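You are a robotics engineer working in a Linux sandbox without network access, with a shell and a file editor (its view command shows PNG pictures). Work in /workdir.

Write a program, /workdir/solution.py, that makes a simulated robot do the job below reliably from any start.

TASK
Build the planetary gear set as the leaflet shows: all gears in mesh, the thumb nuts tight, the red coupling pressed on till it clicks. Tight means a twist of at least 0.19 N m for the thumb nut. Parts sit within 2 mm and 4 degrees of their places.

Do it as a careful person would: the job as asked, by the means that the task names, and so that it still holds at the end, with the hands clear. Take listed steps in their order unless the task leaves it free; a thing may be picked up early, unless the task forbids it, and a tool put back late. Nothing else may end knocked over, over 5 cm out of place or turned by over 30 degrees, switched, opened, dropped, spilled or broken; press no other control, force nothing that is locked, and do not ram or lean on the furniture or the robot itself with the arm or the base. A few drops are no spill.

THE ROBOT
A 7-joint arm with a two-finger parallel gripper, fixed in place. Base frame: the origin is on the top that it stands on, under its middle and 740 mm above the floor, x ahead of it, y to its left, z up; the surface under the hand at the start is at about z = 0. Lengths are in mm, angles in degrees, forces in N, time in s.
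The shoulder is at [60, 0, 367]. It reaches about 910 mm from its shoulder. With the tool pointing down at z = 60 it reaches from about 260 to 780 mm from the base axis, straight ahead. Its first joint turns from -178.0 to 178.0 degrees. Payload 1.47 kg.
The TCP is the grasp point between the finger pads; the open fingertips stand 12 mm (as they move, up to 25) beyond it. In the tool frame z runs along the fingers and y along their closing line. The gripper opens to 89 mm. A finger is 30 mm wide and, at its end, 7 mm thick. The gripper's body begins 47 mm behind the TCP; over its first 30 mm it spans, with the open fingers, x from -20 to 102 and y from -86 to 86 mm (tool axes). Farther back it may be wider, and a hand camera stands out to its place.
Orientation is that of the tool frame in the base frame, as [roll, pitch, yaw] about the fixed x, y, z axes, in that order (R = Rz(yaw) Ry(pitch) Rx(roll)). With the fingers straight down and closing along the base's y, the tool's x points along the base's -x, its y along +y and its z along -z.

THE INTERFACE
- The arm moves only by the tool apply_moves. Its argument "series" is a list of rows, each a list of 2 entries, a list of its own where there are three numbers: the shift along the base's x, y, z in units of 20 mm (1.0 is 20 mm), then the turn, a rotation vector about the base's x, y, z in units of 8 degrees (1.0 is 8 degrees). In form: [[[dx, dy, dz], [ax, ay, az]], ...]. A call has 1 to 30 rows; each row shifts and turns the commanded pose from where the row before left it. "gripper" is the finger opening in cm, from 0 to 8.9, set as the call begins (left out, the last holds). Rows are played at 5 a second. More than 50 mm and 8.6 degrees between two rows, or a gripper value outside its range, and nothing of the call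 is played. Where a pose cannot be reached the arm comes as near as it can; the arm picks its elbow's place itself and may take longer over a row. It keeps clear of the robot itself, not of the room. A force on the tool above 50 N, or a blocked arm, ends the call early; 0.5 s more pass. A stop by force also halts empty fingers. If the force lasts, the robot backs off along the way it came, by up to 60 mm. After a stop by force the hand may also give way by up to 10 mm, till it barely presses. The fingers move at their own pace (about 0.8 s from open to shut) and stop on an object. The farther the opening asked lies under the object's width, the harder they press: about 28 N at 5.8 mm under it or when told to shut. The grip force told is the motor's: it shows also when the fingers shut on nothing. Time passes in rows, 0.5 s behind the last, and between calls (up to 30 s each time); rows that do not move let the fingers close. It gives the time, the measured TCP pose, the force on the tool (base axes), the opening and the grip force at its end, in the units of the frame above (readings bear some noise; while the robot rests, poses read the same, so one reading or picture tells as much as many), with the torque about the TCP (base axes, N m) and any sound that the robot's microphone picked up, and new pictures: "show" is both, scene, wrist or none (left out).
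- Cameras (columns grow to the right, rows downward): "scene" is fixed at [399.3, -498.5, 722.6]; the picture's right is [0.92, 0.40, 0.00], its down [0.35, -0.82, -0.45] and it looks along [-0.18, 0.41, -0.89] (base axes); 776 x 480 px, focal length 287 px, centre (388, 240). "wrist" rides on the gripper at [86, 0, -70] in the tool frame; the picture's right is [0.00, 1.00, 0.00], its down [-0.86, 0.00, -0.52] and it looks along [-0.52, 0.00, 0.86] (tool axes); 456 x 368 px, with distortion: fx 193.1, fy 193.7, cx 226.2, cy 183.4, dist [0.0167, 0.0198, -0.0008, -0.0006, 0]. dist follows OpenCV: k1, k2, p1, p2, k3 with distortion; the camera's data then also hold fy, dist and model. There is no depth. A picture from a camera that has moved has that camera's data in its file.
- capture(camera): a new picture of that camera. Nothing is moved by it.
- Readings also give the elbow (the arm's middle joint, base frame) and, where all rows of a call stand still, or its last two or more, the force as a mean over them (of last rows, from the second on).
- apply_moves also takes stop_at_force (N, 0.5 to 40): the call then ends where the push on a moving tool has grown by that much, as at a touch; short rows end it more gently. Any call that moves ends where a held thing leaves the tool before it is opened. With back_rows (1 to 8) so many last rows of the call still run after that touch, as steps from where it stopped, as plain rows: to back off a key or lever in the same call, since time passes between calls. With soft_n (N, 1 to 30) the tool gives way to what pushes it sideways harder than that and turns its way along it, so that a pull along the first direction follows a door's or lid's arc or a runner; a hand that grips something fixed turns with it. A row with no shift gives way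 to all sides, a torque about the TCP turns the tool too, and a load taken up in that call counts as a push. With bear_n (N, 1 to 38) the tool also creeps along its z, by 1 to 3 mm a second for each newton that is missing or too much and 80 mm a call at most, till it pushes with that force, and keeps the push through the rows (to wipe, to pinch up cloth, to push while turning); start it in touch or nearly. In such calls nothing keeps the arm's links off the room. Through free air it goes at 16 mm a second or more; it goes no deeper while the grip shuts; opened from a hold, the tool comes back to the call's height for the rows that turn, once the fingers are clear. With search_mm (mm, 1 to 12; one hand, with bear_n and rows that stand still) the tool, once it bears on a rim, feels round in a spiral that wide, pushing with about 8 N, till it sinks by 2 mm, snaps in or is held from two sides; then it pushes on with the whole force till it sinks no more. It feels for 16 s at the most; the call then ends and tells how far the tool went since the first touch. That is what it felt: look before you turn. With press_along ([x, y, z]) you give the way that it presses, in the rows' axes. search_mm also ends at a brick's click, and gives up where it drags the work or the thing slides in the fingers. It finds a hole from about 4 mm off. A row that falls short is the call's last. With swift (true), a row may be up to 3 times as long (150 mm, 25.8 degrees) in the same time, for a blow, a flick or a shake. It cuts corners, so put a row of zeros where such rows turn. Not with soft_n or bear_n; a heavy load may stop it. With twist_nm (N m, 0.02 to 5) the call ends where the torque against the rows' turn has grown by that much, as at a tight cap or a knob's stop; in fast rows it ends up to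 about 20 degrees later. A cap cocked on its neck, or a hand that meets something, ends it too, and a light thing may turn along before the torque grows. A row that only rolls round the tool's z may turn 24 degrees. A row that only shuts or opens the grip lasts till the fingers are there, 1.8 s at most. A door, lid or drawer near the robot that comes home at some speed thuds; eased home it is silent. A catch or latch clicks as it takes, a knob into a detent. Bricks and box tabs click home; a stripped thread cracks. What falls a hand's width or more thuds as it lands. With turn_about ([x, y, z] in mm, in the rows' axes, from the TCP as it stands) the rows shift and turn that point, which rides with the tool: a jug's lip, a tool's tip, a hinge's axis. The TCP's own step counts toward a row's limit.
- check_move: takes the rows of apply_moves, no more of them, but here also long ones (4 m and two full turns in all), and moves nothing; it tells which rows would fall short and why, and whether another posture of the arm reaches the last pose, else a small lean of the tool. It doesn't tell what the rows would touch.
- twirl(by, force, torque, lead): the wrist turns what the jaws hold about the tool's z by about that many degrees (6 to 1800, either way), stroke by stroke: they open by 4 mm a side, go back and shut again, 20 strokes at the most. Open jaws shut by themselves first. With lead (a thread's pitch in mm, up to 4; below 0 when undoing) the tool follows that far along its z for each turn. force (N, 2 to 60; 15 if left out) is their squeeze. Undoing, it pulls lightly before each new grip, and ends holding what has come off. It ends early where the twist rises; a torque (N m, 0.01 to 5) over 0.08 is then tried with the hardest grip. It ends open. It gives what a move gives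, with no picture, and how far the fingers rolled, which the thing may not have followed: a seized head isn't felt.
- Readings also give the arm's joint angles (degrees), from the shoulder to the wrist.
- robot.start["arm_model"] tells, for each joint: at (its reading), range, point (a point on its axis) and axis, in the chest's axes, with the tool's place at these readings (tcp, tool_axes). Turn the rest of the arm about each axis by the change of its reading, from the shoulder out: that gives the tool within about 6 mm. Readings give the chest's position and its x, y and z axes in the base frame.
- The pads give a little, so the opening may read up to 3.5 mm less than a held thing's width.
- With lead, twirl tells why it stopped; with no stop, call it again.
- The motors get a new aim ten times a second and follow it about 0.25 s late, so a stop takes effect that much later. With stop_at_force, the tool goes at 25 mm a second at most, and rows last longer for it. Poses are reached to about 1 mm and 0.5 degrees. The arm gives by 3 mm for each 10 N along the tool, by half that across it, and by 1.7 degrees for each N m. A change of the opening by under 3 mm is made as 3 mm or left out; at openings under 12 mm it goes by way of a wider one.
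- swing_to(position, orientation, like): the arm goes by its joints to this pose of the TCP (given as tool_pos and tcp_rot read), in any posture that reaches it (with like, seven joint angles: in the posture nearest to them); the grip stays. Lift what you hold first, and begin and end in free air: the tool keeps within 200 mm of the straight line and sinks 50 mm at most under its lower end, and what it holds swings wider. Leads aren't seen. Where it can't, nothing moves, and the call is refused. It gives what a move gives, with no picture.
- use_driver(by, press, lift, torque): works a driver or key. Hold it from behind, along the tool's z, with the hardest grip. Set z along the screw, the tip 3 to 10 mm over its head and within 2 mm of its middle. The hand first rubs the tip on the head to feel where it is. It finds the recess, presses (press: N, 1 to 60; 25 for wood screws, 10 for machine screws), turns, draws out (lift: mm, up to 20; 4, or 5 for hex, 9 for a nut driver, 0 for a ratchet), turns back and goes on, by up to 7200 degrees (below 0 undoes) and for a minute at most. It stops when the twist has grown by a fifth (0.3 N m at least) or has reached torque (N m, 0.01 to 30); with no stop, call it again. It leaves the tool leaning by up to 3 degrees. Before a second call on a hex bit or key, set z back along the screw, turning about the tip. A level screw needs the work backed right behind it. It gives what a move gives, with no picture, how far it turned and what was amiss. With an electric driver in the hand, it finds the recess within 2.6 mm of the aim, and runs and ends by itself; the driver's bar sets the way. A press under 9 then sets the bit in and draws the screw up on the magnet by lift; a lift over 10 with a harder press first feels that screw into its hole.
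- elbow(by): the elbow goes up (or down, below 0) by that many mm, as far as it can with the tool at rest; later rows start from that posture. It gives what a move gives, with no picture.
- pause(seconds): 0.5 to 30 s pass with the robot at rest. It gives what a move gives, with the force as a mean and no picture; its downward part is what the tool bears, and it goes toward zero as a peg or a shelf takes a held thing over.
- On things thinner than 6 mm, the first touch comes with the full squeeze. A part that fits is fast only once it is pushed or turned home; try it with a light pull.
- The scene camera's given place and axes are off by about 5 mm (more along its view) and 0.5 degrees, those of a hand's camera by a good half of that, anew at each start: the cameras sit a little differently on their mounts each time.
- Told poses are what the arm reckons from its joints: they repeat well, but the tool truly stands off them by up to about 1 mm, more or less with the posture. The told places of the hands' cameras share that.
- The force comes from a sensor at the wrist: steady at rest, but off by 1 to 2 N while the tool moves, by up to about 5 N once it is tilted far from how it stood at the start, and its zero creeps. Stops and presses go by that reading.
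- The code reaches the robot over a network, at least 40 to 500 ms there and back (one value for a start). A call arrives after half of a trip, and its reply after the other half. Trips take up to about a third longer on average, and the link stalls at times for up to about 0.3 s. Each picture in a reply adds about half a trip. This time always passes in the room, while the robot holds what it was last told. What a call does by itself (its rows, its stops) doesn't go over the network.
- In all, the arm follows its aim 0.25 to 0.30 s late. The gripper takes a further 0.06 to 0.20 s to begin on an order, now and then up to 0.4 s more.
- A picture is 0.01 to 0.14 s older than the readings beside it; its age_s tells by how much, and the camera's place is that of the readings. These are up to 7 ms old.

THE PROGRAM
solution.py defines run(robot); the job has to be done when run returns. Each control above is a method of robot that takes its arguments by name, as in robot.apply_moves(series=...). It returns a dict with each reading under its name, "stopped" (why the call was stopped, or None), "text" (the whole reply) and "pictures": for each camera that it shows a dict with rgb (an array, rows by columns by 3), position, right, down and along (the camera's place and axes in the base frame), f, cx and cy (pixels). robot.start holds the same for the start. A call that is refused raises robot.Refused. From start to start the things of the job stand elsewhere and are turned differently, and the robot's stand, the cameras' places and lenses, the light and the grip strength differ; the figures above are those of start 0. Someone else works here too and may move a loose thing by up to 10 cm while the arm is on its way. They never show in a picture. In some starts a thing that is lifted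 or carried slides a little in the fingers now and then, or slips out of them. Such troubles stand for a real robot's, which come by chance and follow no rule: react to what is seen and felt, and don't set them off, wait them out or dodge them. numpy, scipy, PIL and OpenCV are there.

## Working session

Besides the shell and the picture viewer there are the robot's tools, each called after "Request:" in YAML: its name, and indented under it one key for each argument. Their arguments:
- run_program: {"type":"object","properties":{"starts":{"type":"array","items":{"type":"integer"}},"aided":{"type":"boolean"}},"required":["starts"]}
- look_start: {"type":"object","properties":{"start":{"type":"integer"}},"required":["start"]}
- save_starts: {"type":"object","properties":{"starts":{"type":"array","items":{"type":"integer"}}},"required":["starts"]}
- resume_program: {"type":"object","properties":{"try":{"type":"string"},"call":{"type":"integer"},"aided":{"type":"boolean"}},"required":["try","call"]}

Start 0 reads:
clock: 0.0
tool_pos: [438.2, 4.0, 335.4]
tcp_rot: [180.0, 0.0, 180.0]
wrist_force: [0.0, 0.0, 0.0]
moment: [0.0, 0.0, 0.0]
opening: 88.8
grip_force: 0.0
joint angles: [77.8, -46.4, -61.1, 130.7, -40.2, 79.3, -144.7]
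elbow: [64.0, -200.1, 587.0]
chest position: [-0.0, 0.1, 366.9]
chest axes: [[1.0, 0.0004, 0.0], [-0.0004, 1.0, 0.0], [0.0, 0.0, 1.0]]
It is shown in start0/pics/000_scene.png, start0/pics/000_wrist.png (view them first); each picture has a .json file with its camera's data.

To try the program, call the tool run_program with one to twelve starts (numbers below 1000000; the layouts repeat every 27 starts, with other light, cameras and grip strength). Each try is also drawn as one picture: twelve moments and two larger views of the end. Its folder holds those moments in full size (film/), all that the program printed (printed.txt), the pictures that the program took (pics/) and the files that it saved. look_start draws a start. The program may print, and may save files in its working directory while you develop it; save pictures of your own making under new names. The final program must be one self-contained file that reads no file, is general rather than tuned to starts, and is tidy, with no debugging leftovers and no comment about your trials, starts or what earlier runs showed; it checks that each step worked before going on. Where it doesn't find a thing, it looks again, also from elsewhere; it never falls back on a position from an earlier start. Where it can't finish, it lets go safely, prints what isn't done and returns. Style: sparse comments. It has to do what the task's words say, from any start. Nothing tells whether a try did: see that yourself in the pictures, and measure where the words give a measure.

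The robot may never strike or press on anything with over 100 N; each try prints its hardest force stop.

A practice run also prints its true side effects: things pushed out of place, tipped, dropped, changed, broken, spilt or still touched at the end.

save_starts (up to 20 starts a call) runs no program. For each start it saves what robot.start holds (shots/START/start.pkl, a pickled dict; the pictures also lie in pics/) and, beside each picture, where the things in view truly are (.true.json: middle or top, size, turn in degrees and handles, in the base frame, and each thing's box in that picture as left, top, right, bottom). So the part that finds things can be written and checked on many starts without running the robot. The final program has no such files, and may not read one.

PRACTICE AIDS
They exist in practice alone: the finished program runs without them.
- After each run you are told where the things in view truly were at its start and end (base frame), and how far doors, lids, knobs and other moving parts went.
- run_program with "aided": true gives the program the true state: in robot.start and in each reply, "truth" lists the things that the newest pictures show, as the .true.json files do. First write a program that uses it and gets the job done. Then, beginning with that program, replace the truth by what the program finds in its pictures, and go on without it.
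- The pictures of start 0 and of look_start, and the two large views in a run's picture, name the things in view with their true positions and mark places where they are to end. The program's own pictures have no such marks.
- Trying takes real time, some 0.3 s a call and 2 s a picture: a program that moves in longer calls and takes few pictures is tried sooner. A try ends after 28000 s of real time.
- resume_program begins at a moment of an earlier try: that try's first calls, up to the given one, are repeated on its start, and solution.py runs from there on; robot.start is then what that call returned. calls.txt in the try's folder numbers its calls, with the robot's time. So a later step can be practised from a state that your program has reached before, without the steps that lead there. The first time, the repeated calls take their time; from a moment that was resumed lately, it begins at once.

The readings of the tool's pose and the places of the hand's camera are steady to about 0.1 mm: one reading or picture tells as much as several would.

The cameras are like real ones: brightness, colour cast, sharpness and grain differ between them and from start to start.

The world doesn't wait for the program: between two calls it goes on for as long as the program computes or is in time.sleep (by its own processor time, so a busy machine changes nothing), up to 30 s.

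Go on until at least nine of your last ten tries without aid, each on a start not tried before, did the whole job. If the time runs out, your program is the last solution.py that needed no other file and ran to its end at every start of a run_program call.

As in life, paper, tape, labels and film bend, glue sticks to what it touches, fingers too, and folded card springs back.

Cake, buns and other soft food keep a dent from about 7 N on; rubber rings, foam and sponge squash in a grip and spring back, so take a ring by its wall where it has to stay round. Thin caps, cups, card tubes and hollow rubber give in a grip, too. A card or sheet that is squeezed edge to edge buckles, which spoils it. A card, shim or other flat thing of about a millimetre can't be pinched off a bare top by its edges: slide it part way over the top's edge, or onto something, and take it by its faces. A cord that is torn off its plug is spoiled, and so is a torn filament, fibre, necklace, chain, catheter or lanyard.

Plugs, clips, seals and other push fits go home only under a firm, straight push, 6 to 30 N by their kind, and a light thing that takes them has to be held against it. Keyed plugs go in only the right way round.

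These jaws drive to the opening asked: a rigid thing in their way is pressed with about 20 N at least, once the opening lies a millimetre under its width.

```bash
cd /workdir; ls -laR . | head -50; cat start0/pics/*.json; nproc; free -g; python3 -c "import cv2, scipy, numpy; print(cv2.__version__, scipy.__version__, numpy.__version__)"
```

```text
.:
total 16
drwxr-xr-x  4 agent agent 4096 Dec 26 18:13 .
drwxr-xr-x 22 root  root  4096 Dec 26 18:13 ..
drwxr-xr-x  2 agent agent 4096 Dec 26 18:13 pics
drwxr-xr-x  3 agent agent 4096 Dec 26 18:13 start0

./pics:
total 8
drwxr-xr-x 2 agent agent 4096 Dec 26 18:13 .
drwxr-xr-x 4 agent agent 4096 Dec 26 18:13 ..

./start0:
total 12
drwxr-xr-x 3 agent agent 4096 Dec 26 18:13 .
drwxr-xr-x 4 agent agent 4096 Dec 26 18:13 ..
drwxr-xr-x 2 agent agent 4096 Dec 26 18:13 pics

./start0/pics:
total 808
drwxr-xr-x 2 agent agent   4096 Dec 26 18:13 .
drwxr-xr-x 3 agent agent   4096 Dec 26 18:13 ..
-rw-r--r-- 1 agent agent    194 Jan  1  1970 000_scene.json
-rw-r--r-- 1 agent agent 579589 Jan  1  1970 000_scene.png
-rw-r--r-- 1 agent agent    271 Jan  1  1970 000_wrist.json
-rw-r--r-- 1 agent agent 225598 Jan  1  1970 000_wrist.png
{"position": [399.3, -498.5, 722.6], "right": [0.9178, 0.397, 0.0], "down": [0.3542, -0.8191, -0.4513], "along": [-0.1791, 0.4142, -0.8924], "f": 287.1, "cx": 388.0, "cy": 240.0, "age_s": 0.017}{"position": [352.9, 3.6, 404.6], "right": [-0.0005, 1.0, -0.0007], "down": [0.8558, 0.0008, 0.5174], "along": [0.5174, -0.0004, -0.8558], "f": 193.1, "cx": 226.2, "cy": 183.4, "fy": 193.7, "dist": [0.0167, 0.0198, -0.0008, -0.0006, 0], "model": "radial", "age_s": 0.027}2
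               total        used        free      shared  buff/cache   available
Mem:               3           0           3           0           0           3
Swap:              0           0           0
4.12.0 1.16.1 2.3.5
```

View /workdir/start0/pics/000_scene.png

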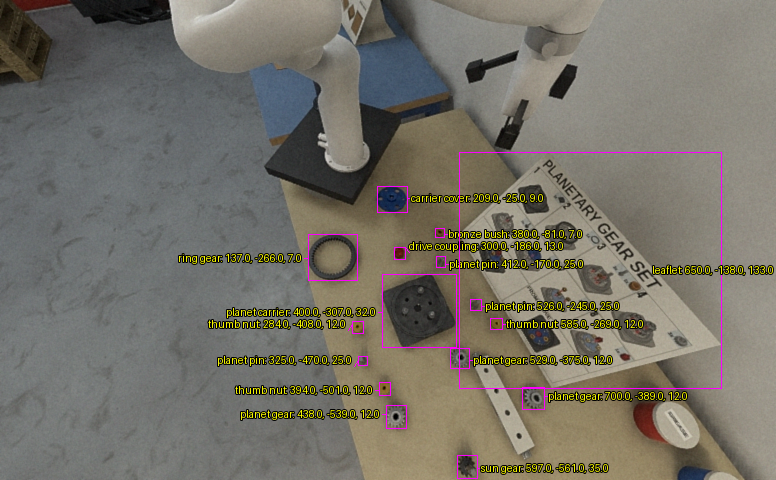

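View /workdir/start0/pics/000_wrist.png

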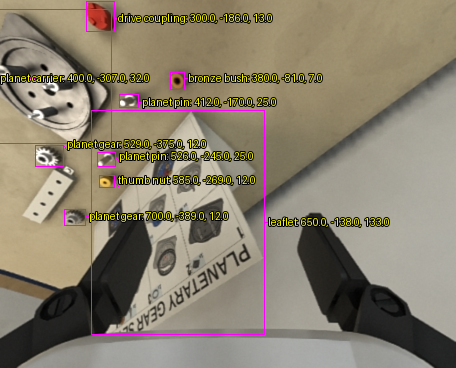

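Request:
save_starts:
  starts: [0,1,2,3,4,5,6,7,8,9,10,11,12,13,14,15,16,17,18,19]

```text
shots/0: start.pkl, pics/000_scene.true.json, pics/000_wrist.true.json
shots/1: start.pkl, pics/000_scene.true.json, pics/000_wrist.true.json
shots/2: start.pkl, pics/000_scene.true.json, pics/000_wrist.true.json
shots/3: start.pkl, pics/000_scene.true.json, pics/000_wrist.true.json
shots/4: start.pkl, pics/000_scene.true.json, pics/000_wrist.true.json
shots/5: start.pkl, pics/000_scene.true.json, pics/000_wrist.true.json
shots/6: start.pkl, pics/000_scene.true.json, pics/000_wrist.true.json
shots/7: start.pkl, pics/000_scene.true.json, pics/000_wrist.true.json
shots/8: start.pkl, pics/000_scene.true.json, pics/000_wrist.true.json
shots/9: start.pkl, pics/000_scene.true.json, pics/000_wrist.true.json
shots/10: start.pkl, pics/000_scene.true.json, pics/000_wrist.true.json
shots/11: start.pkl, pics/000_scene.true.json, pics/000_wrist.true.json
shots/12: start.pkl, pics/000_scene.true.json, pics/000_wrist.true.json
shots/13: start.pkl, pics/000_scene.true.json, pics/000_wrist.true.json
shots/14: start.pkl, pics/000_scene.true.json, pics/000_wrist.true.json
shots/15: start.pkl, pics/000_scene.true.json, pics/000_wrist.true.json
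shots/16: start.pkl, pics/000_scene.true.json, pics/000_wrist.true.json
shots/17: start.pkl, pics/000_scene.true.json, pics/000_wrist.true.json
shots/18: start.pkl, pics/000_scene.true.json, pics/000_wrist.true.json
shots/19: start.pkl, pics/000_scene.true.json, pics/000_wrist.true.json
```

Request:
save_starts:
  starts: [20,21,22,23,24,25,26,27,28]

```text
shots/20: start.pkl, pics/000_scene.true.json, pics/000_wrist.true.json
shots/21: start.pkl, pics/000_scene.true.json, pics/000_wrist.true.json
shots/22: start.pkl, pics/000_scene.true.json, pics/000_wrist.true.json
shots/23: start.pkl, pics/000_scene.true.json, pics/000_wrist.true.json
shots/24: start.pkl, pics/000_scene.true.json, pics/000_wrist.true.json
shots/25: start.pkl, pics/000_scene.true.json, pics/000_wrist.true.json
shots/26: start.pkl, pics/000_scene.true.json, pics/000_wrist.true.json
shots/27: start.pkl, pics/000_scene.true.json, pics/000_wrist.true.json
shots/28: start.pkl, pics/000_scene.true.json, pics/000_wrist.true.json
```

```bash
cd /workdir; ls shots/0 shots/0/pics; cat shots/0/pics/000_scene.true.json; echo; python3 -c "
import pickle
d=pickle.load(open('shots/0/start.pkl','rb'))
for k,v in d.items():
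    if k=='pictures':
        for c,p in v.items(): print(c,{a:(b.shape if hasattr(b,'shape') and a=='rgb' else b) for a,b in p.items()})
    else: print(k,v)
"
```

```text
shots/0:
pics
start.pkl

shots/0/pics:
000_scene.json
000_scene.png
000_scene.true.json
000_wrist.json
000_wrist.png
000_wrist.true.json
{"time_s": 0.0, "things": [{"name": "planet carrier", "centre": [400.0, -307.0, 32.0], "size": [144.0, 144.0, 64.0], "yaw": -45.0, "tilt": 0, "foot_top_z": [0.0, 65.0], "box": [382, 274, 456, 347]}, {"name": "ring gear", "centre": [137.0, -266.0, 7.0], "size": [129.0, 130.0, 14.0], "yaw": -155.0, "tilt": 0, "foot_top_z": [0.0, 14.0], "box": [308, 234, 357, 280]}, {"name": "planet pin", "centre": [412.0, -170.0, 25.0], "size": [20.0, 20.0, 50.0], "yaw": -94.0, "tilt": 0, "foot_top_z": [0.0, 50.0], "box": [436, 256, 445, 267]}, {"name": "planet gear", "centre": [529.0, -375.0, 12.0], "size": [42.0, 42.0, 24.0], "yaw": 95.0, "tilt": 0, "foot_top_z": [0.0, 25.0], "box": [450, 348, 469, 368]}, {"name": "planet pin", "centre": [325.0, -470.0, 25.0], "size": [20.0, 20.0, 50.0], "yaw": 173.0, "tilt": 0, "foot_top_z": [0.0, 50.0], "box": [358, 356, 367, 365]}, {"name": "planet gear", "centre": [438.0, -539.0, 12.0], "size": [42.0, 42.0, 24.0], "yaw": 48.0, "tilt": 0, "foot_top_z": [0.0, 25.0], "box": [386, 405, 406, 428]}, {"name": "planet pin", "centre": [526.0, -245.0, 25.0], "size": [20.0, 20.0, 50.0], "yaw": 109.0, "tilt": 0, "foot_top_z": [0.0, 50.0], "box": [470, 299, 481, 310]}, {"name": "planet gear", "centre": [700.0, -389.0, 12.0], "size": [42.0, 42.0, 24.0], "yaw": -36.0, "tilt": 0, "foot_top_z": [0.0, 25.0], "box": [522, 387, 544, 409]}, {"name": "bronze bush", "centre": [380.0, -81.0, 7.0], "size": [24.0, 24.0, 15.0], "yaw": -143.0, "tilt": 0, "foot_top_z": [0.0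, 15.0], "box": [435, 228, 444, 237]}, {"name": "sun gear", "centre": [597.0, -561.0, 35.0], "size": [34.0, 34.0, 69.0], "yaw": 164.0, "tilt": 0, "foot_top_z": [0.0, 69.0], "box": [457, 455, 477, 478]}, {"name": "carrier cover", "centre": [209.0, -25.0, 9.0], "size": [91.0, 91.0, 18.0], "yaw": 113.0, "tilt": 0, "foot_top_z": [0.0, 18.0], "box": [377, 186, 407, 212]}, {"name": "thumb nut", "centre": [585.0, -269.0, 12.0], "size": [25.0, 25.0, 24.0], "yaw": 15.0, "tilt": 0, "foot_top_z": [0.0, 24.0], "box": [490, 318, 502, 329]}, {"name": "thumb nut", "centre": [284.0, -408.0, 12.0], "size": [25.0, 25.0, 24.0], "yaw": 174.0, "tilt": 0, "foot_top_z": [0.0, 24.0], "box": [352, 321, 363, 333]}, {"name": "thumb nut", "centre": [394.0, -501.0, 12.0], "size": [25.0, 25.0, 24.0], "yaw": -53.0, "tilt": 0, "foot_top_z": [0.0, 24.0], "box": [379, 382, 390, 395]}, {"name": "drive coupling", "centre": [300.0, -186.0, 13.0], "size": [28.0, 28.0, 26.0], "yaw": -171.0, "tilt": 0, "foot_top_z": [0.0, 26.0], "box": [394, 247, 405, 259]}, {"name": "leaflet", "centre": [650.0, -138.0, 133.0], "size": [420.0, 193.0, 265.0], "yaw": -44.0, "tilt": 0, "foot_top_z": [0.0, 265.0], "box": [459, 152, 721, 388]}]}
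stopped None
text clock: 0.0
tool_pos: [438.2, 4.0, 335.4]
tcp_rot: [180.0, 0.0, 180.0]
wrist_force: [0.0, 0.0, 0.0]
moment: [0.0, 0.0, 0.0]
opening: 88.8
grip_force: 0.0
joint angles: [77.8, -46.4, -61.1, 130.7, -40.2, 79.3, -144.7]
elbow: [64.0, -200.1, 587.0]
chest position: [-0.0, 0.1, 366.9]
chest axes: [[1.0, 0.0004, 0.0], [-0.0004, 1.0, 0.0], [0.0, 0.0, 1.0]]
clock 0.0
tool_pos [438.2, 4.0, 335.4]
tcp_rot [180.0, 0.0, 180.0]
wrist_force [0.0, 0.0, 0.0]
moment [0.0, 0.0, 0.0]
opening 88.8
grip_force 0.0
joint angles [77.8, -46.4, -61.1, 130.7, -40.2, 79.3, -144.7]
elbow [64.0, -200.1, 587.0]
chest position [-0.0, 0.1, 366.9]
chest axes [[1.0, 0.0004, 0.0], [-0.0004, 1.0, 0.0], [0.0, 0.0, 1.0]]
scene {'position': array([ 399.3, -498.5,  722.6]), 'right': array([0.9178, 0.397 , 0.    ]), 'down': array([ 0.3542, -0.8191, -0.4513]), 'along': array([-0.1791,  0.4142, -0.8924]), 'f': 287.1, 'cx': 388.0, 'cy': 240.0, 'age_s': 0.017, 'rgb': (480, 776, 3)}
wrist {'position': array([352.9,   3.6, 404.6]), 'right': array([-5.e-04,  1.e+00, -7.e-04]), 'down': array([8.558e-01, 8.000e-04, 5.174e-01]), 'along': array([ 5.174e-01, -4.000e-04, -8.558e-01]), 'f': 193.1, 'cx': 226.2, 'cy': 183.4, 'fy': 193.7, 'dist': array([ 0.0167,  0.0198, -0.0008, -0.0006,  0.    ]), 'model': 'radial', 'age_s': 0.027, 'rgb': (368, 456, 3)}
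arm_model {'at': [77.75, -46.4, -61.14, 130.74, -40.18, 79.34, -144.75], 'range': [[-175.0, 175.0], [-116.0, 118.0], [-175.0, 175.0], [-3.0, 181.0], [-175.0, 175.0], [-95.0, 178.0], [-175.0, 175.0]], 'point': [[60.0, 0.0, 0.0], [60.0, 0.0, 0.0], [15.0, -207.4, 202.1], [63.6, -200.0, 220.4], [376.2, -40.2, 215.2], [376.2, -40.2, 215.2], [438.2, 3.8, 118.2]], 'axis': [[0.0, 0.0, 1.0], [-0.9772, 0.2121, 0.0], [-0.1536, -0.7077, 0.6896], [-0.3436, 0.6926, 0.6343], [0.8022, 0.5676, -0.1852], [-0.5775, 0.8164, 0.0003], [-0.0003, 0.0001, -1.0]], 'slides': [False, False, False, False, False, False, False], 'tcp': [438.2, 3.8, -31.6], 'tool_axes': [[-1.0, -0.0004, 0.0003], [-0.0004, 1.0, 0.0001], [-0.0003, 0.0001, -1.0]]}
```

```bash
cd /workdir; mkdir -p dev; python3 -c "
from PIL import Image
import numpy as np
for k in range(0,27,6):
    ims=[Image.open(f'shots/{i}/pics/000_scene.png').convert('RGB') for i in range(k,min(k+6,29))]
    W=Image.new('RGB',(776*2,480*3))
    for j,im in enumerate(ims): W.paste(im,((j%2)*776,(j//2)*480))
    W.save(f'dev/m{k}.png')
im=Image.open('shots/0/pics/000_scene.png').crop((440,140,740,400)).resize((1500,1300),Image.LANCZOS); im.save('dev/a.png')
"
```

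```text
(no output)
```

View /workdir/dev/m0.png

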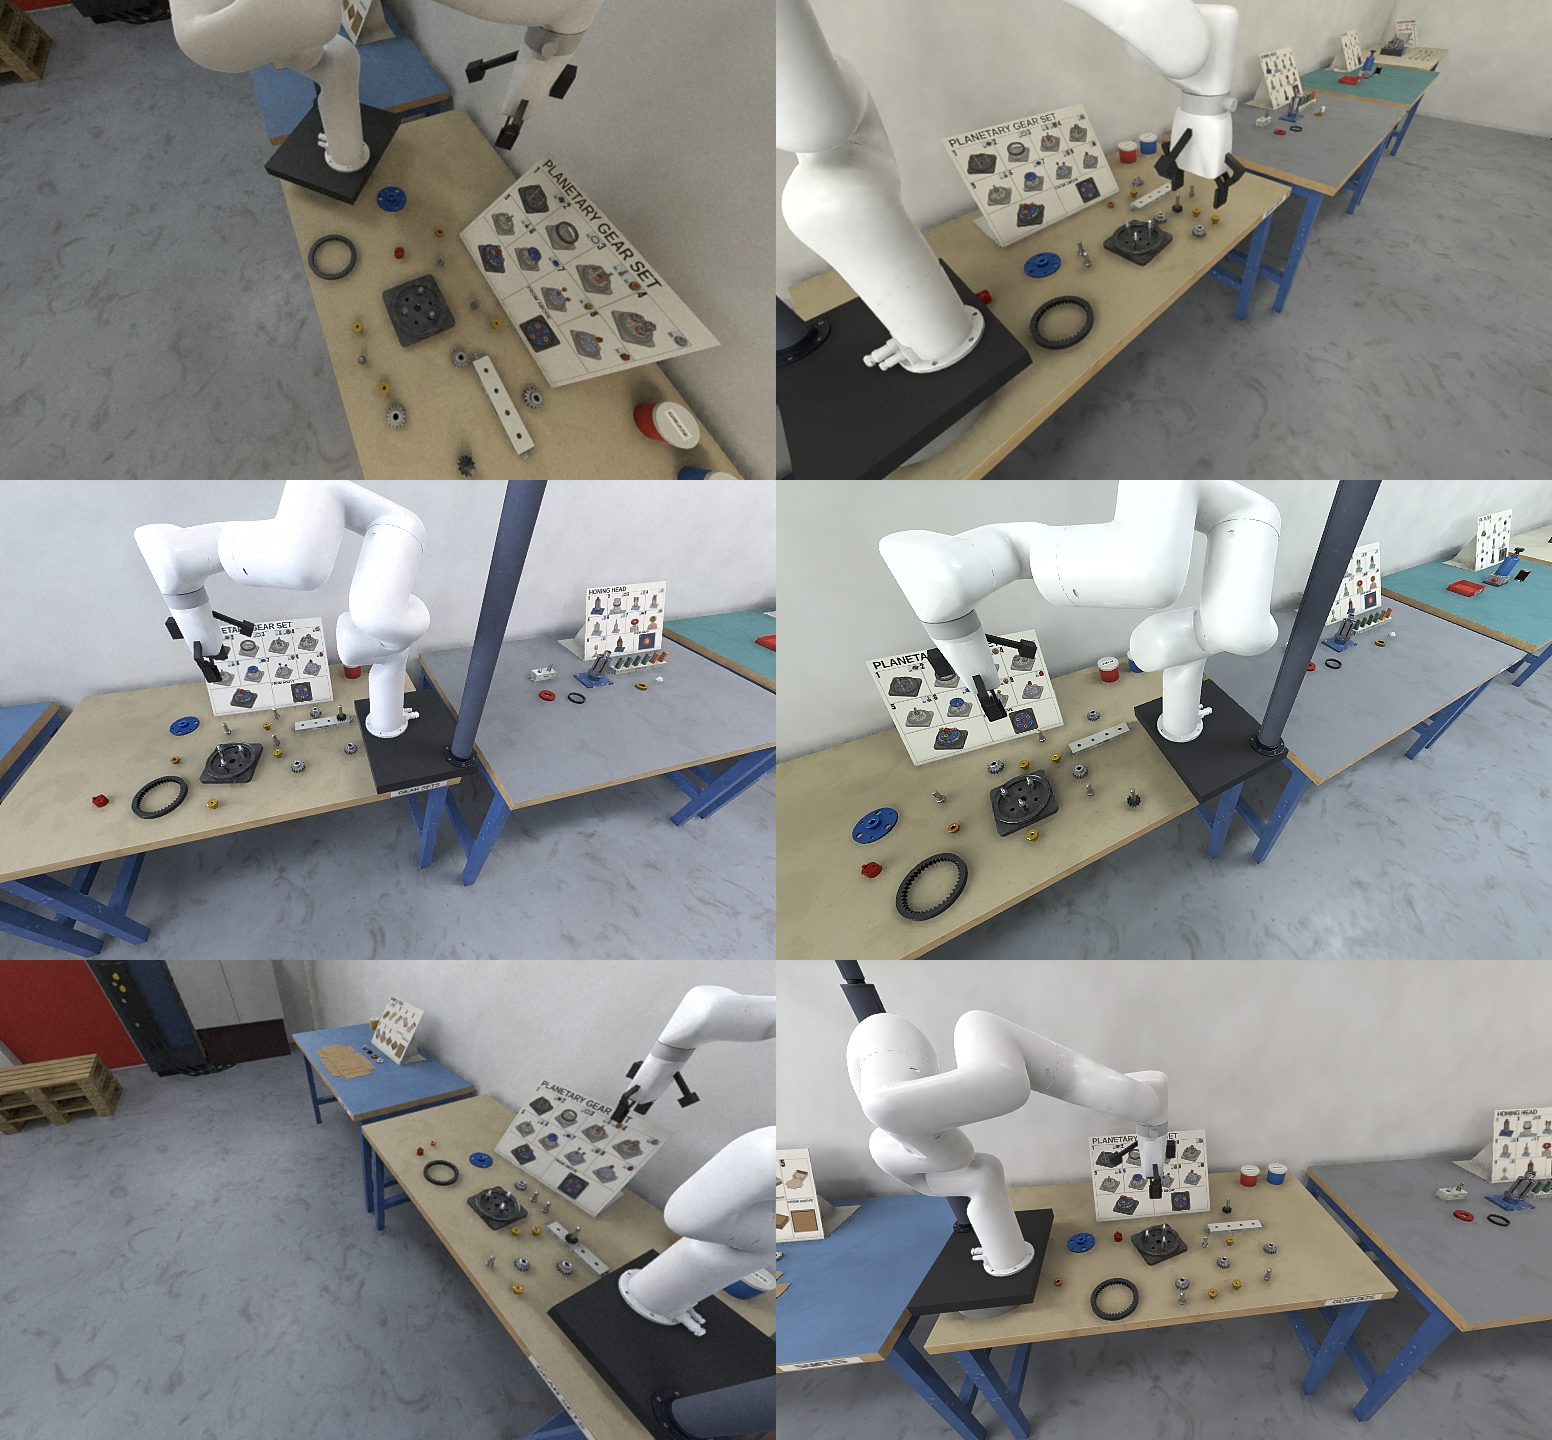

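View /workdir/dev/a.png

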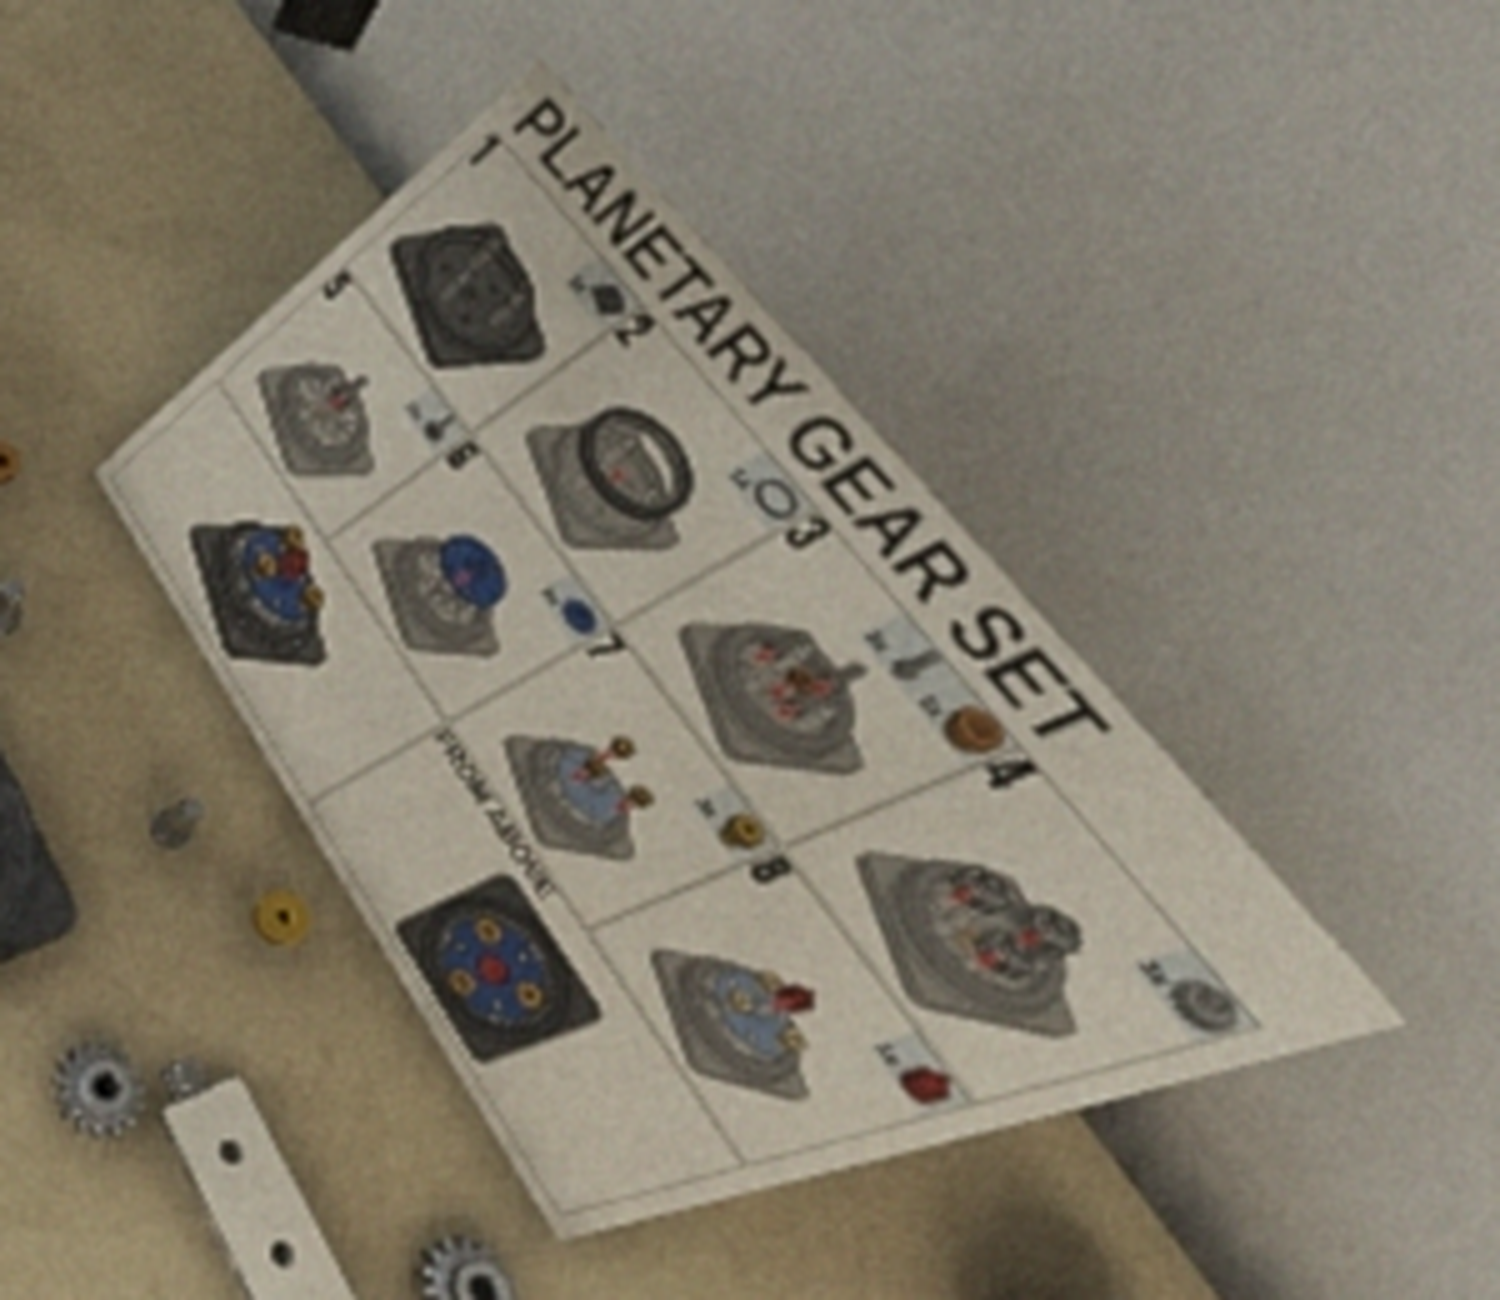

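View /workdir/dev/m6.png

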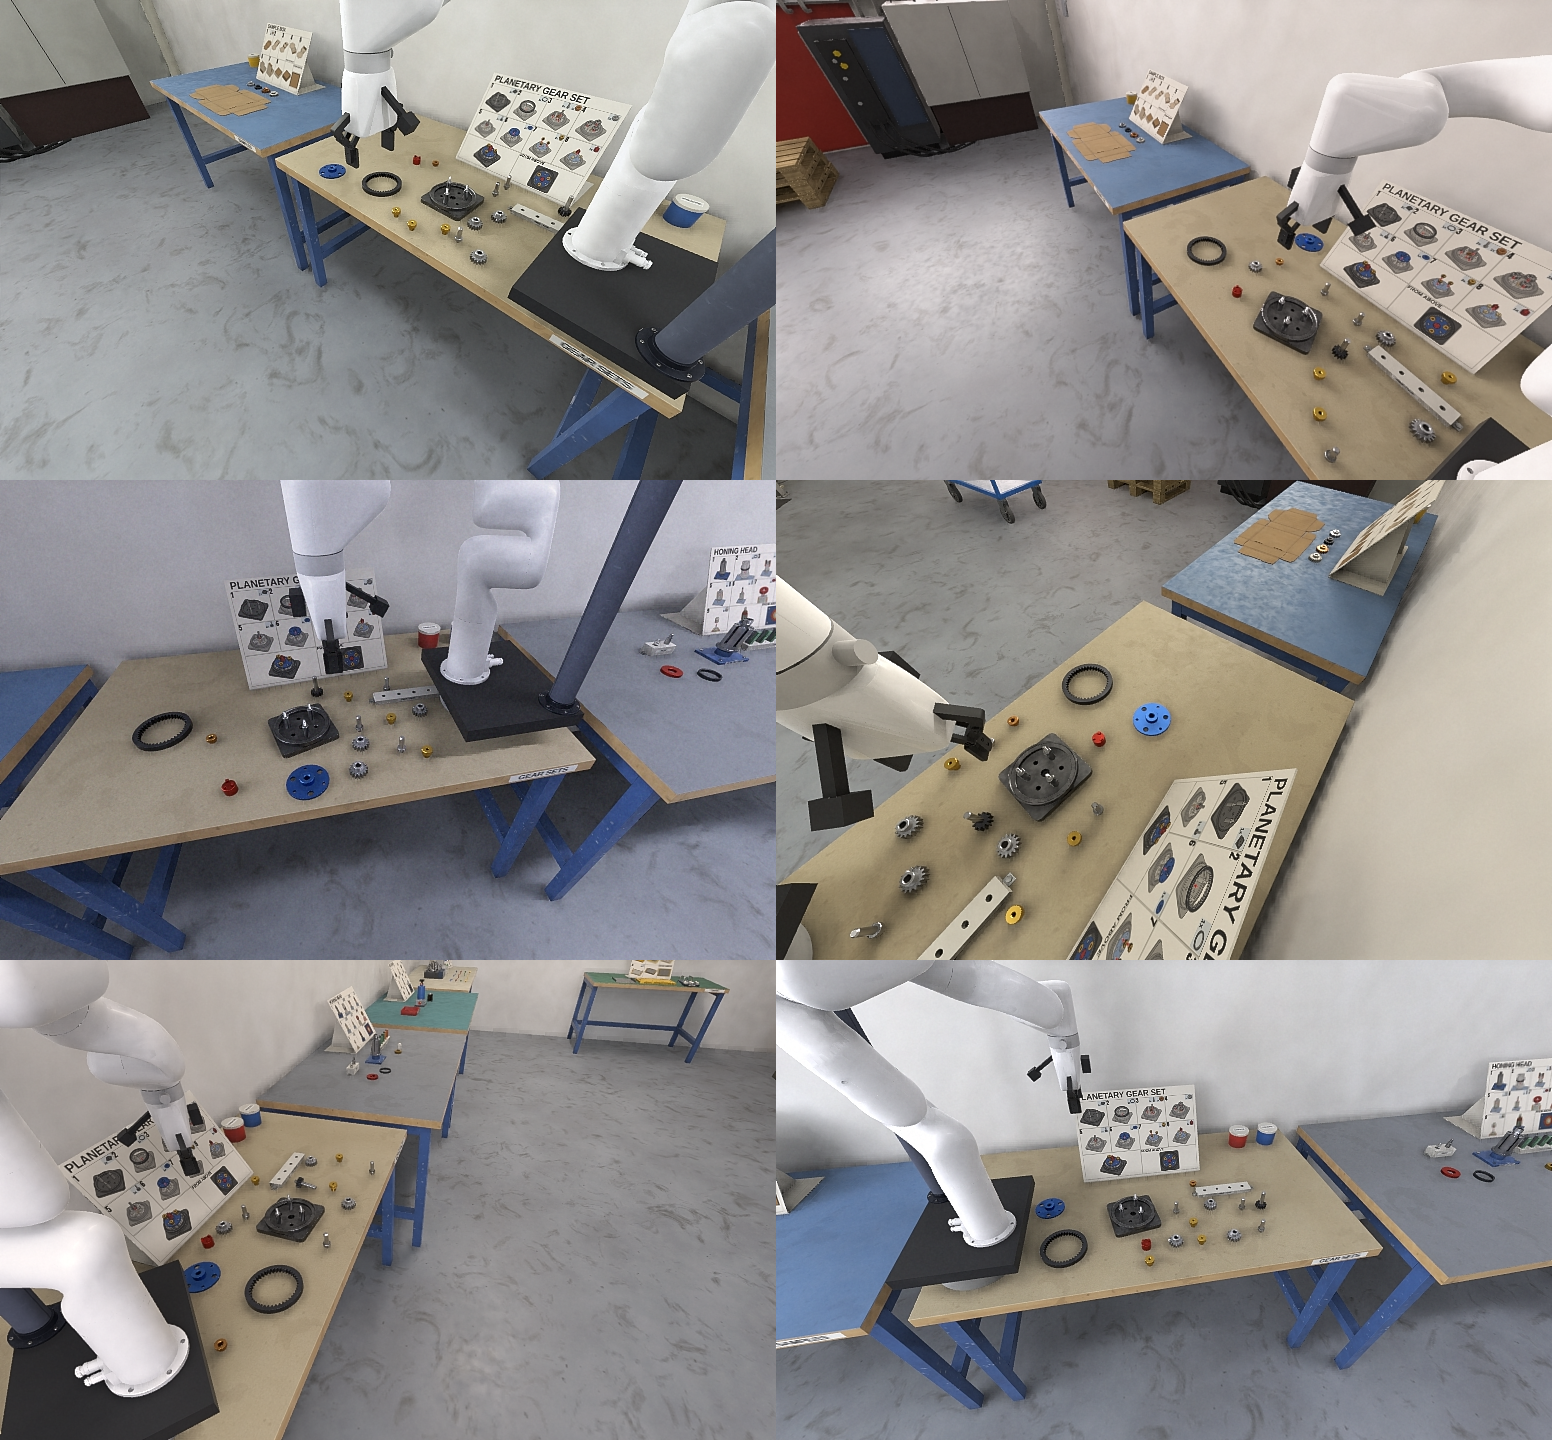

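```bash
cd /workdir; python3 -c "
import json,pickle,numpy as np
for i in range(29):
    t=json.load(open(f'shots/{i}/pics/000_scene.true.json'))['things']
    d=pickle.load(open(f'shots/{i}/start.pkl','rb'))
    c=[x for x in t if x['name']=='planet carrier']
    l=[x for x in t if x['name']=='leaflet']
    rr=[np.hypot(*x['centre'][:2]) for x in t if x['name']!='leaflet']
    print(i,len(t),d['tool_pos'],d['tcp_rot'],'car',c and (c[0]['centre'],c[0]['yaw'],c[0]['foot_top_z']),'leaf',l and (l[0]['centre'],l[0]['yaw']),'r',int(min(rr)),int(max(rr)), 'cam',d['pictures']['scene']['position'], d['pictures']['scene']['f'], set(x['tilt'] for x in t))
"
```

```text
0 16 [438.2, 4.0, 335.4] [180.0, 0.0, 180.0] car ([400.0, -307.0, 32.0], -45.0, [0.0, 65.0]) leaf ([650.0, -138.0, 133.0], -44.0) r 210 819 cam [ 399.3 -498.5  722.6] 287.1 {0}
1 15 [498.8, -190.8, 261.5] [-180.0, 0.0, -180.0] car ([540.0, 21.0, 32.0], -174.0, [0.0, 65.0]) leaf [] r 213 839 cam [  52.1 -498.2  563.5] 322.9 {0}
2 16 [460.5, -47.2, 335.3] [-180.0, 0.0, -180.0] car ([530.0, -41.0, 32.0], 167.0, [0.0, 65.0]) leaf ([407.0, -372.0, 133.0], 178.0) r 175 857 cam [219.4 647.5 724.8] 304.9 {0}
3 16 [459.3, -61.9, 326.6] [-180.0, 0.0, -179.8] car ([502.0, -48.0, 32.0], 180.0, [0.0, 65.0]) leaf ([526.0, -388.0, 133.0], 173.0) r 275 848 cam [398.7 497.9 723.2] 311.3 {0}
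4 15 [415.5, -257.6, 302.9] [180.0, 0.0, 179.9] car ([474.0, 53.0, 32.0], 1.0, [0.0, 65.0]) leaf ([527.0, -266.0, 133.0], -171.0) r 217 846 cam [ 52.2 649.  724.7] 288.8 {0}
5 16 [460.0, 52.2, 272.2] [-180.0, 0.0, -180.0] car ([476.0, 104.0, 32.0], 22.0, [0.0, 65.0]) leaf ([477.0, 347.0, 133.0], 1.0) r 173 829 cam [ 400.3 -647.1  723.7] 313.8 {0}
6 15 [469.9, 252.8, 271.1] [-180.0, 0.0, 179.9] car ([448.0, -60.0, 32.0], 179.0, [0.0, 65.0]) leaf [] r 277 851 cam [ 51.8 648.1 563.3] 313.1 {0}
7 15 [515.2, 19.9, 323.3] [-180.0, 0.1, 179.9] car ([506.0, -35.0, 32.0], -153.0, [0.0, 65.0]) leaf [] r 194 838 cam [222.4 498.8 723.4] 322.1 {0}
8 16 [395.6, 111.5, 256.6] [180.0, 0.0, -180.0] car ([491.0, 33.0, 32.0], -162.0, [0.0, 65.0]) leaf ([440.0, -282.0, 133.0], -175.0) r 183 834 cam [399.5 647.4 563.3] 320.5 {0}
9 16 [238.9, -399.2, 245.8] [179.9, -0.1, 179.9] car ([295.0, -440.0, 32.0], -50.0, [0.0, 65.0]) leaf ([20.0, -650.0, 133.0], 140.0) r 205 790 cam [  51.8 -650.2  562.8] 269.9 {0}
10 16 [222.8, 372.7, 241.2] [180.0, 0.0, -180.0] car ([418.0, 328.0, 32.0], 41.0, [0.0, 65.0]) leaf ([173.0, 535.0, 133.0], 42.0) r 164 851 cam [ 221.4 -497.6  723.5] 386.0 {0, 103}
11 16 [308.5, 251.2, 315.3] [180.0, 0.0, 180.0] car ([434.0, 80.0, 32.0], -81.0, [0.0, 65.0]) leaf ([490.0, 372.0, 133.0], 0.0) r 227 842 cam [ 400.4 -647.4  723.3] 320.0 {0}
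12 15 [462.2, 18.1, 267.3] [180.0, 0.0, -180.0] car ([528.0, 178.0, 32.0], -18.0, [0.0, 65.0]) leaf [] r 212 816 cam [399.5 498.7 722.5] 305.6 {0}
13 16 [433.8, 311.6, 296.6] [-180.0, 0.0, 180.0] car ([476.0, 94.0, 32.0], 11.0, [0.0, 65.0]) leaf ([525.0, 379.0, 133.0], -3.0) r 281 829 cam [ 401.4 -647.6  565.1] 360.4 {0}
14 15 [470.9, 43.8, 311.8] [179.9, 0.1, 179.9] car ([460.0, -26.0, 32.0], -84.0, [0.0, 65.0]) leaf [] r 194 830 cam [399.4 647.4 723.4] 347.4 {0, 4}
15 16 [458.4, -63.4, 287.8] [-180.0, 0.0, -180.0] car ([504.0, -133.0, 32.0], -177.0, [0.0, 65.0]) leaf ([495.0, -400.0, 133.0], 180.0) r 248 866 cam [ 51.4 647.  564.4] 393.9 {0}
16 15 [456.3, 277.3, 267.5] [180.0, 0.0, 180.0] car ([514.0, 101.0, 32.0], 89.0, [0.0, 65.0]) leaf [] r 235 881 cam [ 50.3 496.9 564. ] 300.1 {0}
17 15 [293.3, 209.4, 247.0] [-180.0, 0.0, -180.0] car ([541.0, -5.0, 32.0], 108.0, [0.0, 65.0]) leaf [] r 236 870 cam [ 50.9 647.5 563.3] 289.6 {0}
18 15 [283.7, -250.6, 334.7] [180.0, 0.0, 180.0] car ([503.0, -112.0, 32.0], -102.0, [0.0, 65.0]) leaf [] r 332 805 cam [ 401.4 -499.2  722.6] 322.3 {0}
19 16 [390.3, -23.0, 351.1] [-179.9, -0.1, 179.8] car ([481.0, 55.0, 32.0], 90.0, [0.0, 65.0]) leaf ([450.0, -339.0, 133.0], 175.0) r 241 842 cam [400.  498.  722.8] 312.4 {0}
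20 15 [398.9, 109.4, 349.5] [-179.9, 0.0, -180.0] car ([491.0, 42.0, 32.0], 178.0, [0.0, 65.0]) leaf [] r 159 847 cam [221.5 647.4 563.8] 388.1 {0}
21 16 [454.1, -90.1, 317.5] [-180.0, 0.0, 180.0] car ([500.0, 35.0, 32.0], 180.0, [0.0, 65.0]) leaf ([475.0, -285.0, 133.0], 177.0) r 266 866 cam [220.8 647.2 723.8] 314.1 {0}
22 16 [460.6, -45.5, 270.5] [-179.8, 0.0, -179.9] car ([548.0, -21.0, 32.0], -93.0, [0.0, 65.0]) leaf ([562.0, -423.0, 133.0], 180.0) r 271 826 cam [ 52.2 648.8 723.3] 381.2 {0, 97}
23 14 [453.8, 280.9, 319.1] [180.0, 0.0, 179.8] car ([497.0, -7.0, 32.0], -169.0, [0.0, 65.0]) leaf [] r 216 859 cam [221.4 498.1 563.1] 350.1 {0}
24 16 [196.5, -437.2, 297.7] [-180.0, 0.0, -180.0] car ([385.0, -360.0, 32.0], -138.0, [0.0, 65.0]) leaf ([168.0, -549.0, 133.0], 124.0) r 236 873 cam [ 399.4 -499.   562.3] 286.1 {0}
25 15 [306.8, 352.0, 335.0] [180.0, 0.0, 179.9] car ([503.0, 126.0, 32.0], 79.0, [0.0, 65.0]) leaf [] r 253 853 cam [400.2 647.  563.7] 364.6 {0}
26 16 [441.7, 294.4, 298.3] [180.0, 0.0, -180.0] car ([499.0, 79.0, 32.0], -2.0, [0.0, 65.0]) leaf ([455.0, 393.0, 133.0], -4.0) r 222 793 cam [ 221.5 -497.6  563.6] 371.3 {0}
27 15 [193.2, -418.8, 241.1] [-180.0, 0.0, 179.9] car ([400.0, -307.0, 32.0], -45.0, [0.0, 65.0]) leaf [] r 210 819 cam [ 399.1 -649.8  722.2] 344.6 {0}
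28 16 [404.9, 276.5, 266.4] [-180.0, 0.0, -179.9] car ([540.0, 21.0, 32.0], -174.0, [0.0, 65.0]) leaf ([493.0, 371.0, 133.0], -2.0) r 213 839 cam [ 220.3 -495.9  563. ] 332.8 {0}
```

```bash
cd /workdir; python3 -c "
import json,pickle,numpy as np
for i in range(29):
    t=json.load(open(f'shots/{i}/pics/000_scene.true.json'))['things']
    for x in t:
        if x['tilt']!=0: print(i,x)
    names=[x['name'] for x in t]
    if len([n for n in names if n!='leaflet'])!=15: print(i,names)
import matplotlib
" ; python3 -c "import torch" ; python3 -c "import sklearn"; python3 -c "import mujoco"; python3 -c "import numba"; which gcc g++ cc; pip list 2>/dev/null
```

```text
4 ['planet carrier', 'ring gear', 'planet pin', 'planet gear', 'planet pin', 'planet gear', 'planet pin', 'planet gear', 'sun gear', 'carrier cover', 'thumb nut', 'thumb nut', 'thumb nut', 'drive coupling', 'leaflet']
10 {'name': 'sun gear', 'centre': [509.0, 450.0, 13.0], 'size': [34.0, 34.0, 69.0], 'yaw': 88.0, 'tilt': 103, 'foot_top_z': [-15.0, 42.0], 'box': [294, 217, 317, 229]}
14 {'name': 'thumb nut', 'centre': [225.0, -172.0, 12.0], 'size': [25.0, 25.0, 24.0], 'yaw': -110.0, 'tilt': 4, 'foot_top_z': [-1.0, 26.0], 'box': [377, 229, 385, 238]}
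22 {'name': 'planet pin', 'centre': [245.0, -273.0, 9.0], 'size': [20.0, 20.0, 50.0], 'yaw': 169.0, 'tilt': 97, 'foot_top_z': [-8.0, 26.0], 'box': [681, 270, 697, 281]}
23 ['planet carrier', 'ring gear', 'planet pin', 'planet gear', 'planet pin', 'planet gear', 'planet pin', 'planet gear', 'bronze bush', 'sun gear', 'carrier cover', 'thumb nut', 'thumb nut', 'thumb nut']Traceback (most recent call last):
  File "<string>", line 9, in <module>
    import matplotlib
ModuleNotFoundError: No module named 'matplotlib'
Traceback (most recent call last):
  File "<string>", line 1, in <module>
    import torch
ModuleNotFoundError: No module named 'torch'
Traceback (most recent call last):
  File "<string>", line 1, in <module>
    import sklearn
ModuleNotFoundError: No module named 'sklearn'
Traceback (most recent call last):
  File "<string>", line 1, in <module>
    import numba
ModuleNotFoundError: No module named 'numba'
which: no gcc in (/usr/local/sbin:/usr/local/bin:/usr/sbin:/usr/bin:/sbin:/bin)
which: no g++ in (/usr/local/sbin:/usr/local/bin:/usr/sbin:/usr/bin:/sbin:/bin)
which: no cc in (/usr/local/sbin:/usr/local/bin:/usr/sbin:/usr/bin:/sbin:/bin)
```

Request:
look_start:
  start: 10

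```text
clock: 0.0
tool_pos: [222.8, 372.7, 241.2]
tcp_rot: [180.0, 0.0, -180.0]
wrist_force: [0.0, 0.0, 0.0]
moment: [0.0, 0.0, 0.0]
opening: 88.8
grip_force: 0.0
joint angles: [59.5, -5.1, 6.9, 137.8, 0.8, 47.3, -114.2]
elbow: [67.8, 25.1, 664.1]
chest position: [-0.1, 0.2, 367.1]
chest axes: [[1.0, -0.0002, 0.0], [0.0002, 1.0, 0.0], [0.0, 0.0, 1.0]]
pictures: runs/003_start10/pics/000_scene.png, runs/003_start10/pics/000_wrist.png
```

View /workdir/runs/003_start10/pics/000_scene.png

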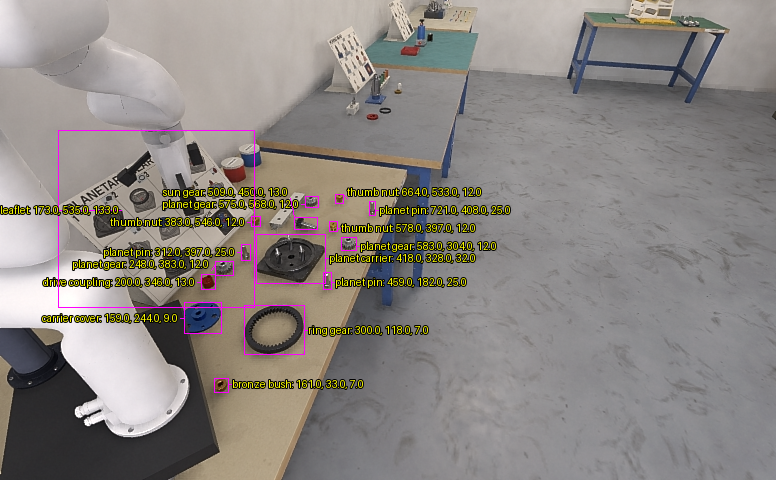

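```bash
cd /workdir; cat > dev/plan.py <<'E'
import json,pickle,numpy as np,cv2
tiles=[]
for i in range(27):
    t=json.load(open(f'shots/{i}/pics/000_scene.true.json'))['things']
    d=pickle.load(open(f'shots/{i}/start.pkl','rb'))
    p=d['pictures']['scene']
    s=3.0
    xs=np.arange(-300,1100,s); ys=np.arange(-900,900,s)
    X,Y=np.meshgrid(xs,ys[::-1])
    P=np.stack([X,Y,0*X],-1)-p['position']
    z=P@p['along']; u=p['f']*(P@p['right'])/z+p['cx']; v=p['f']*(P@p['down'])/z+p['cy']
    u[z<=0]=-1
    im=cv2.remap(p['rgb'][...,::-1].copy(),u.astype('f4'),v.astype('f4'),cv2.INTER_LINEAR)
    px=lambda x,y:(int((x+300)/s),int((900-y)/s))
    for r in (260,780): cv2.circle(im,px(0,0),int(r/s),(0,255,0),1)
    for x in t:
        cv2.circle(im,px(*x['centre'][:2]),2,(255,0,255),-1)
    cv2.putText(im,str(i),(10,30),0,1,(0,255,255),2)
    tiles.append(im)
for k in range(0,27,8):
    T=tiles[k:k+8]
    while len(T)<8: T.append(T[0]*0)
    cv2.imwrite(f'dev/p{k}.png',np.vstack([np.hstack(T[:4]),np.hstack(T[4:])]))
E
python3 dev/plan.py
```

```text
(no output)
```

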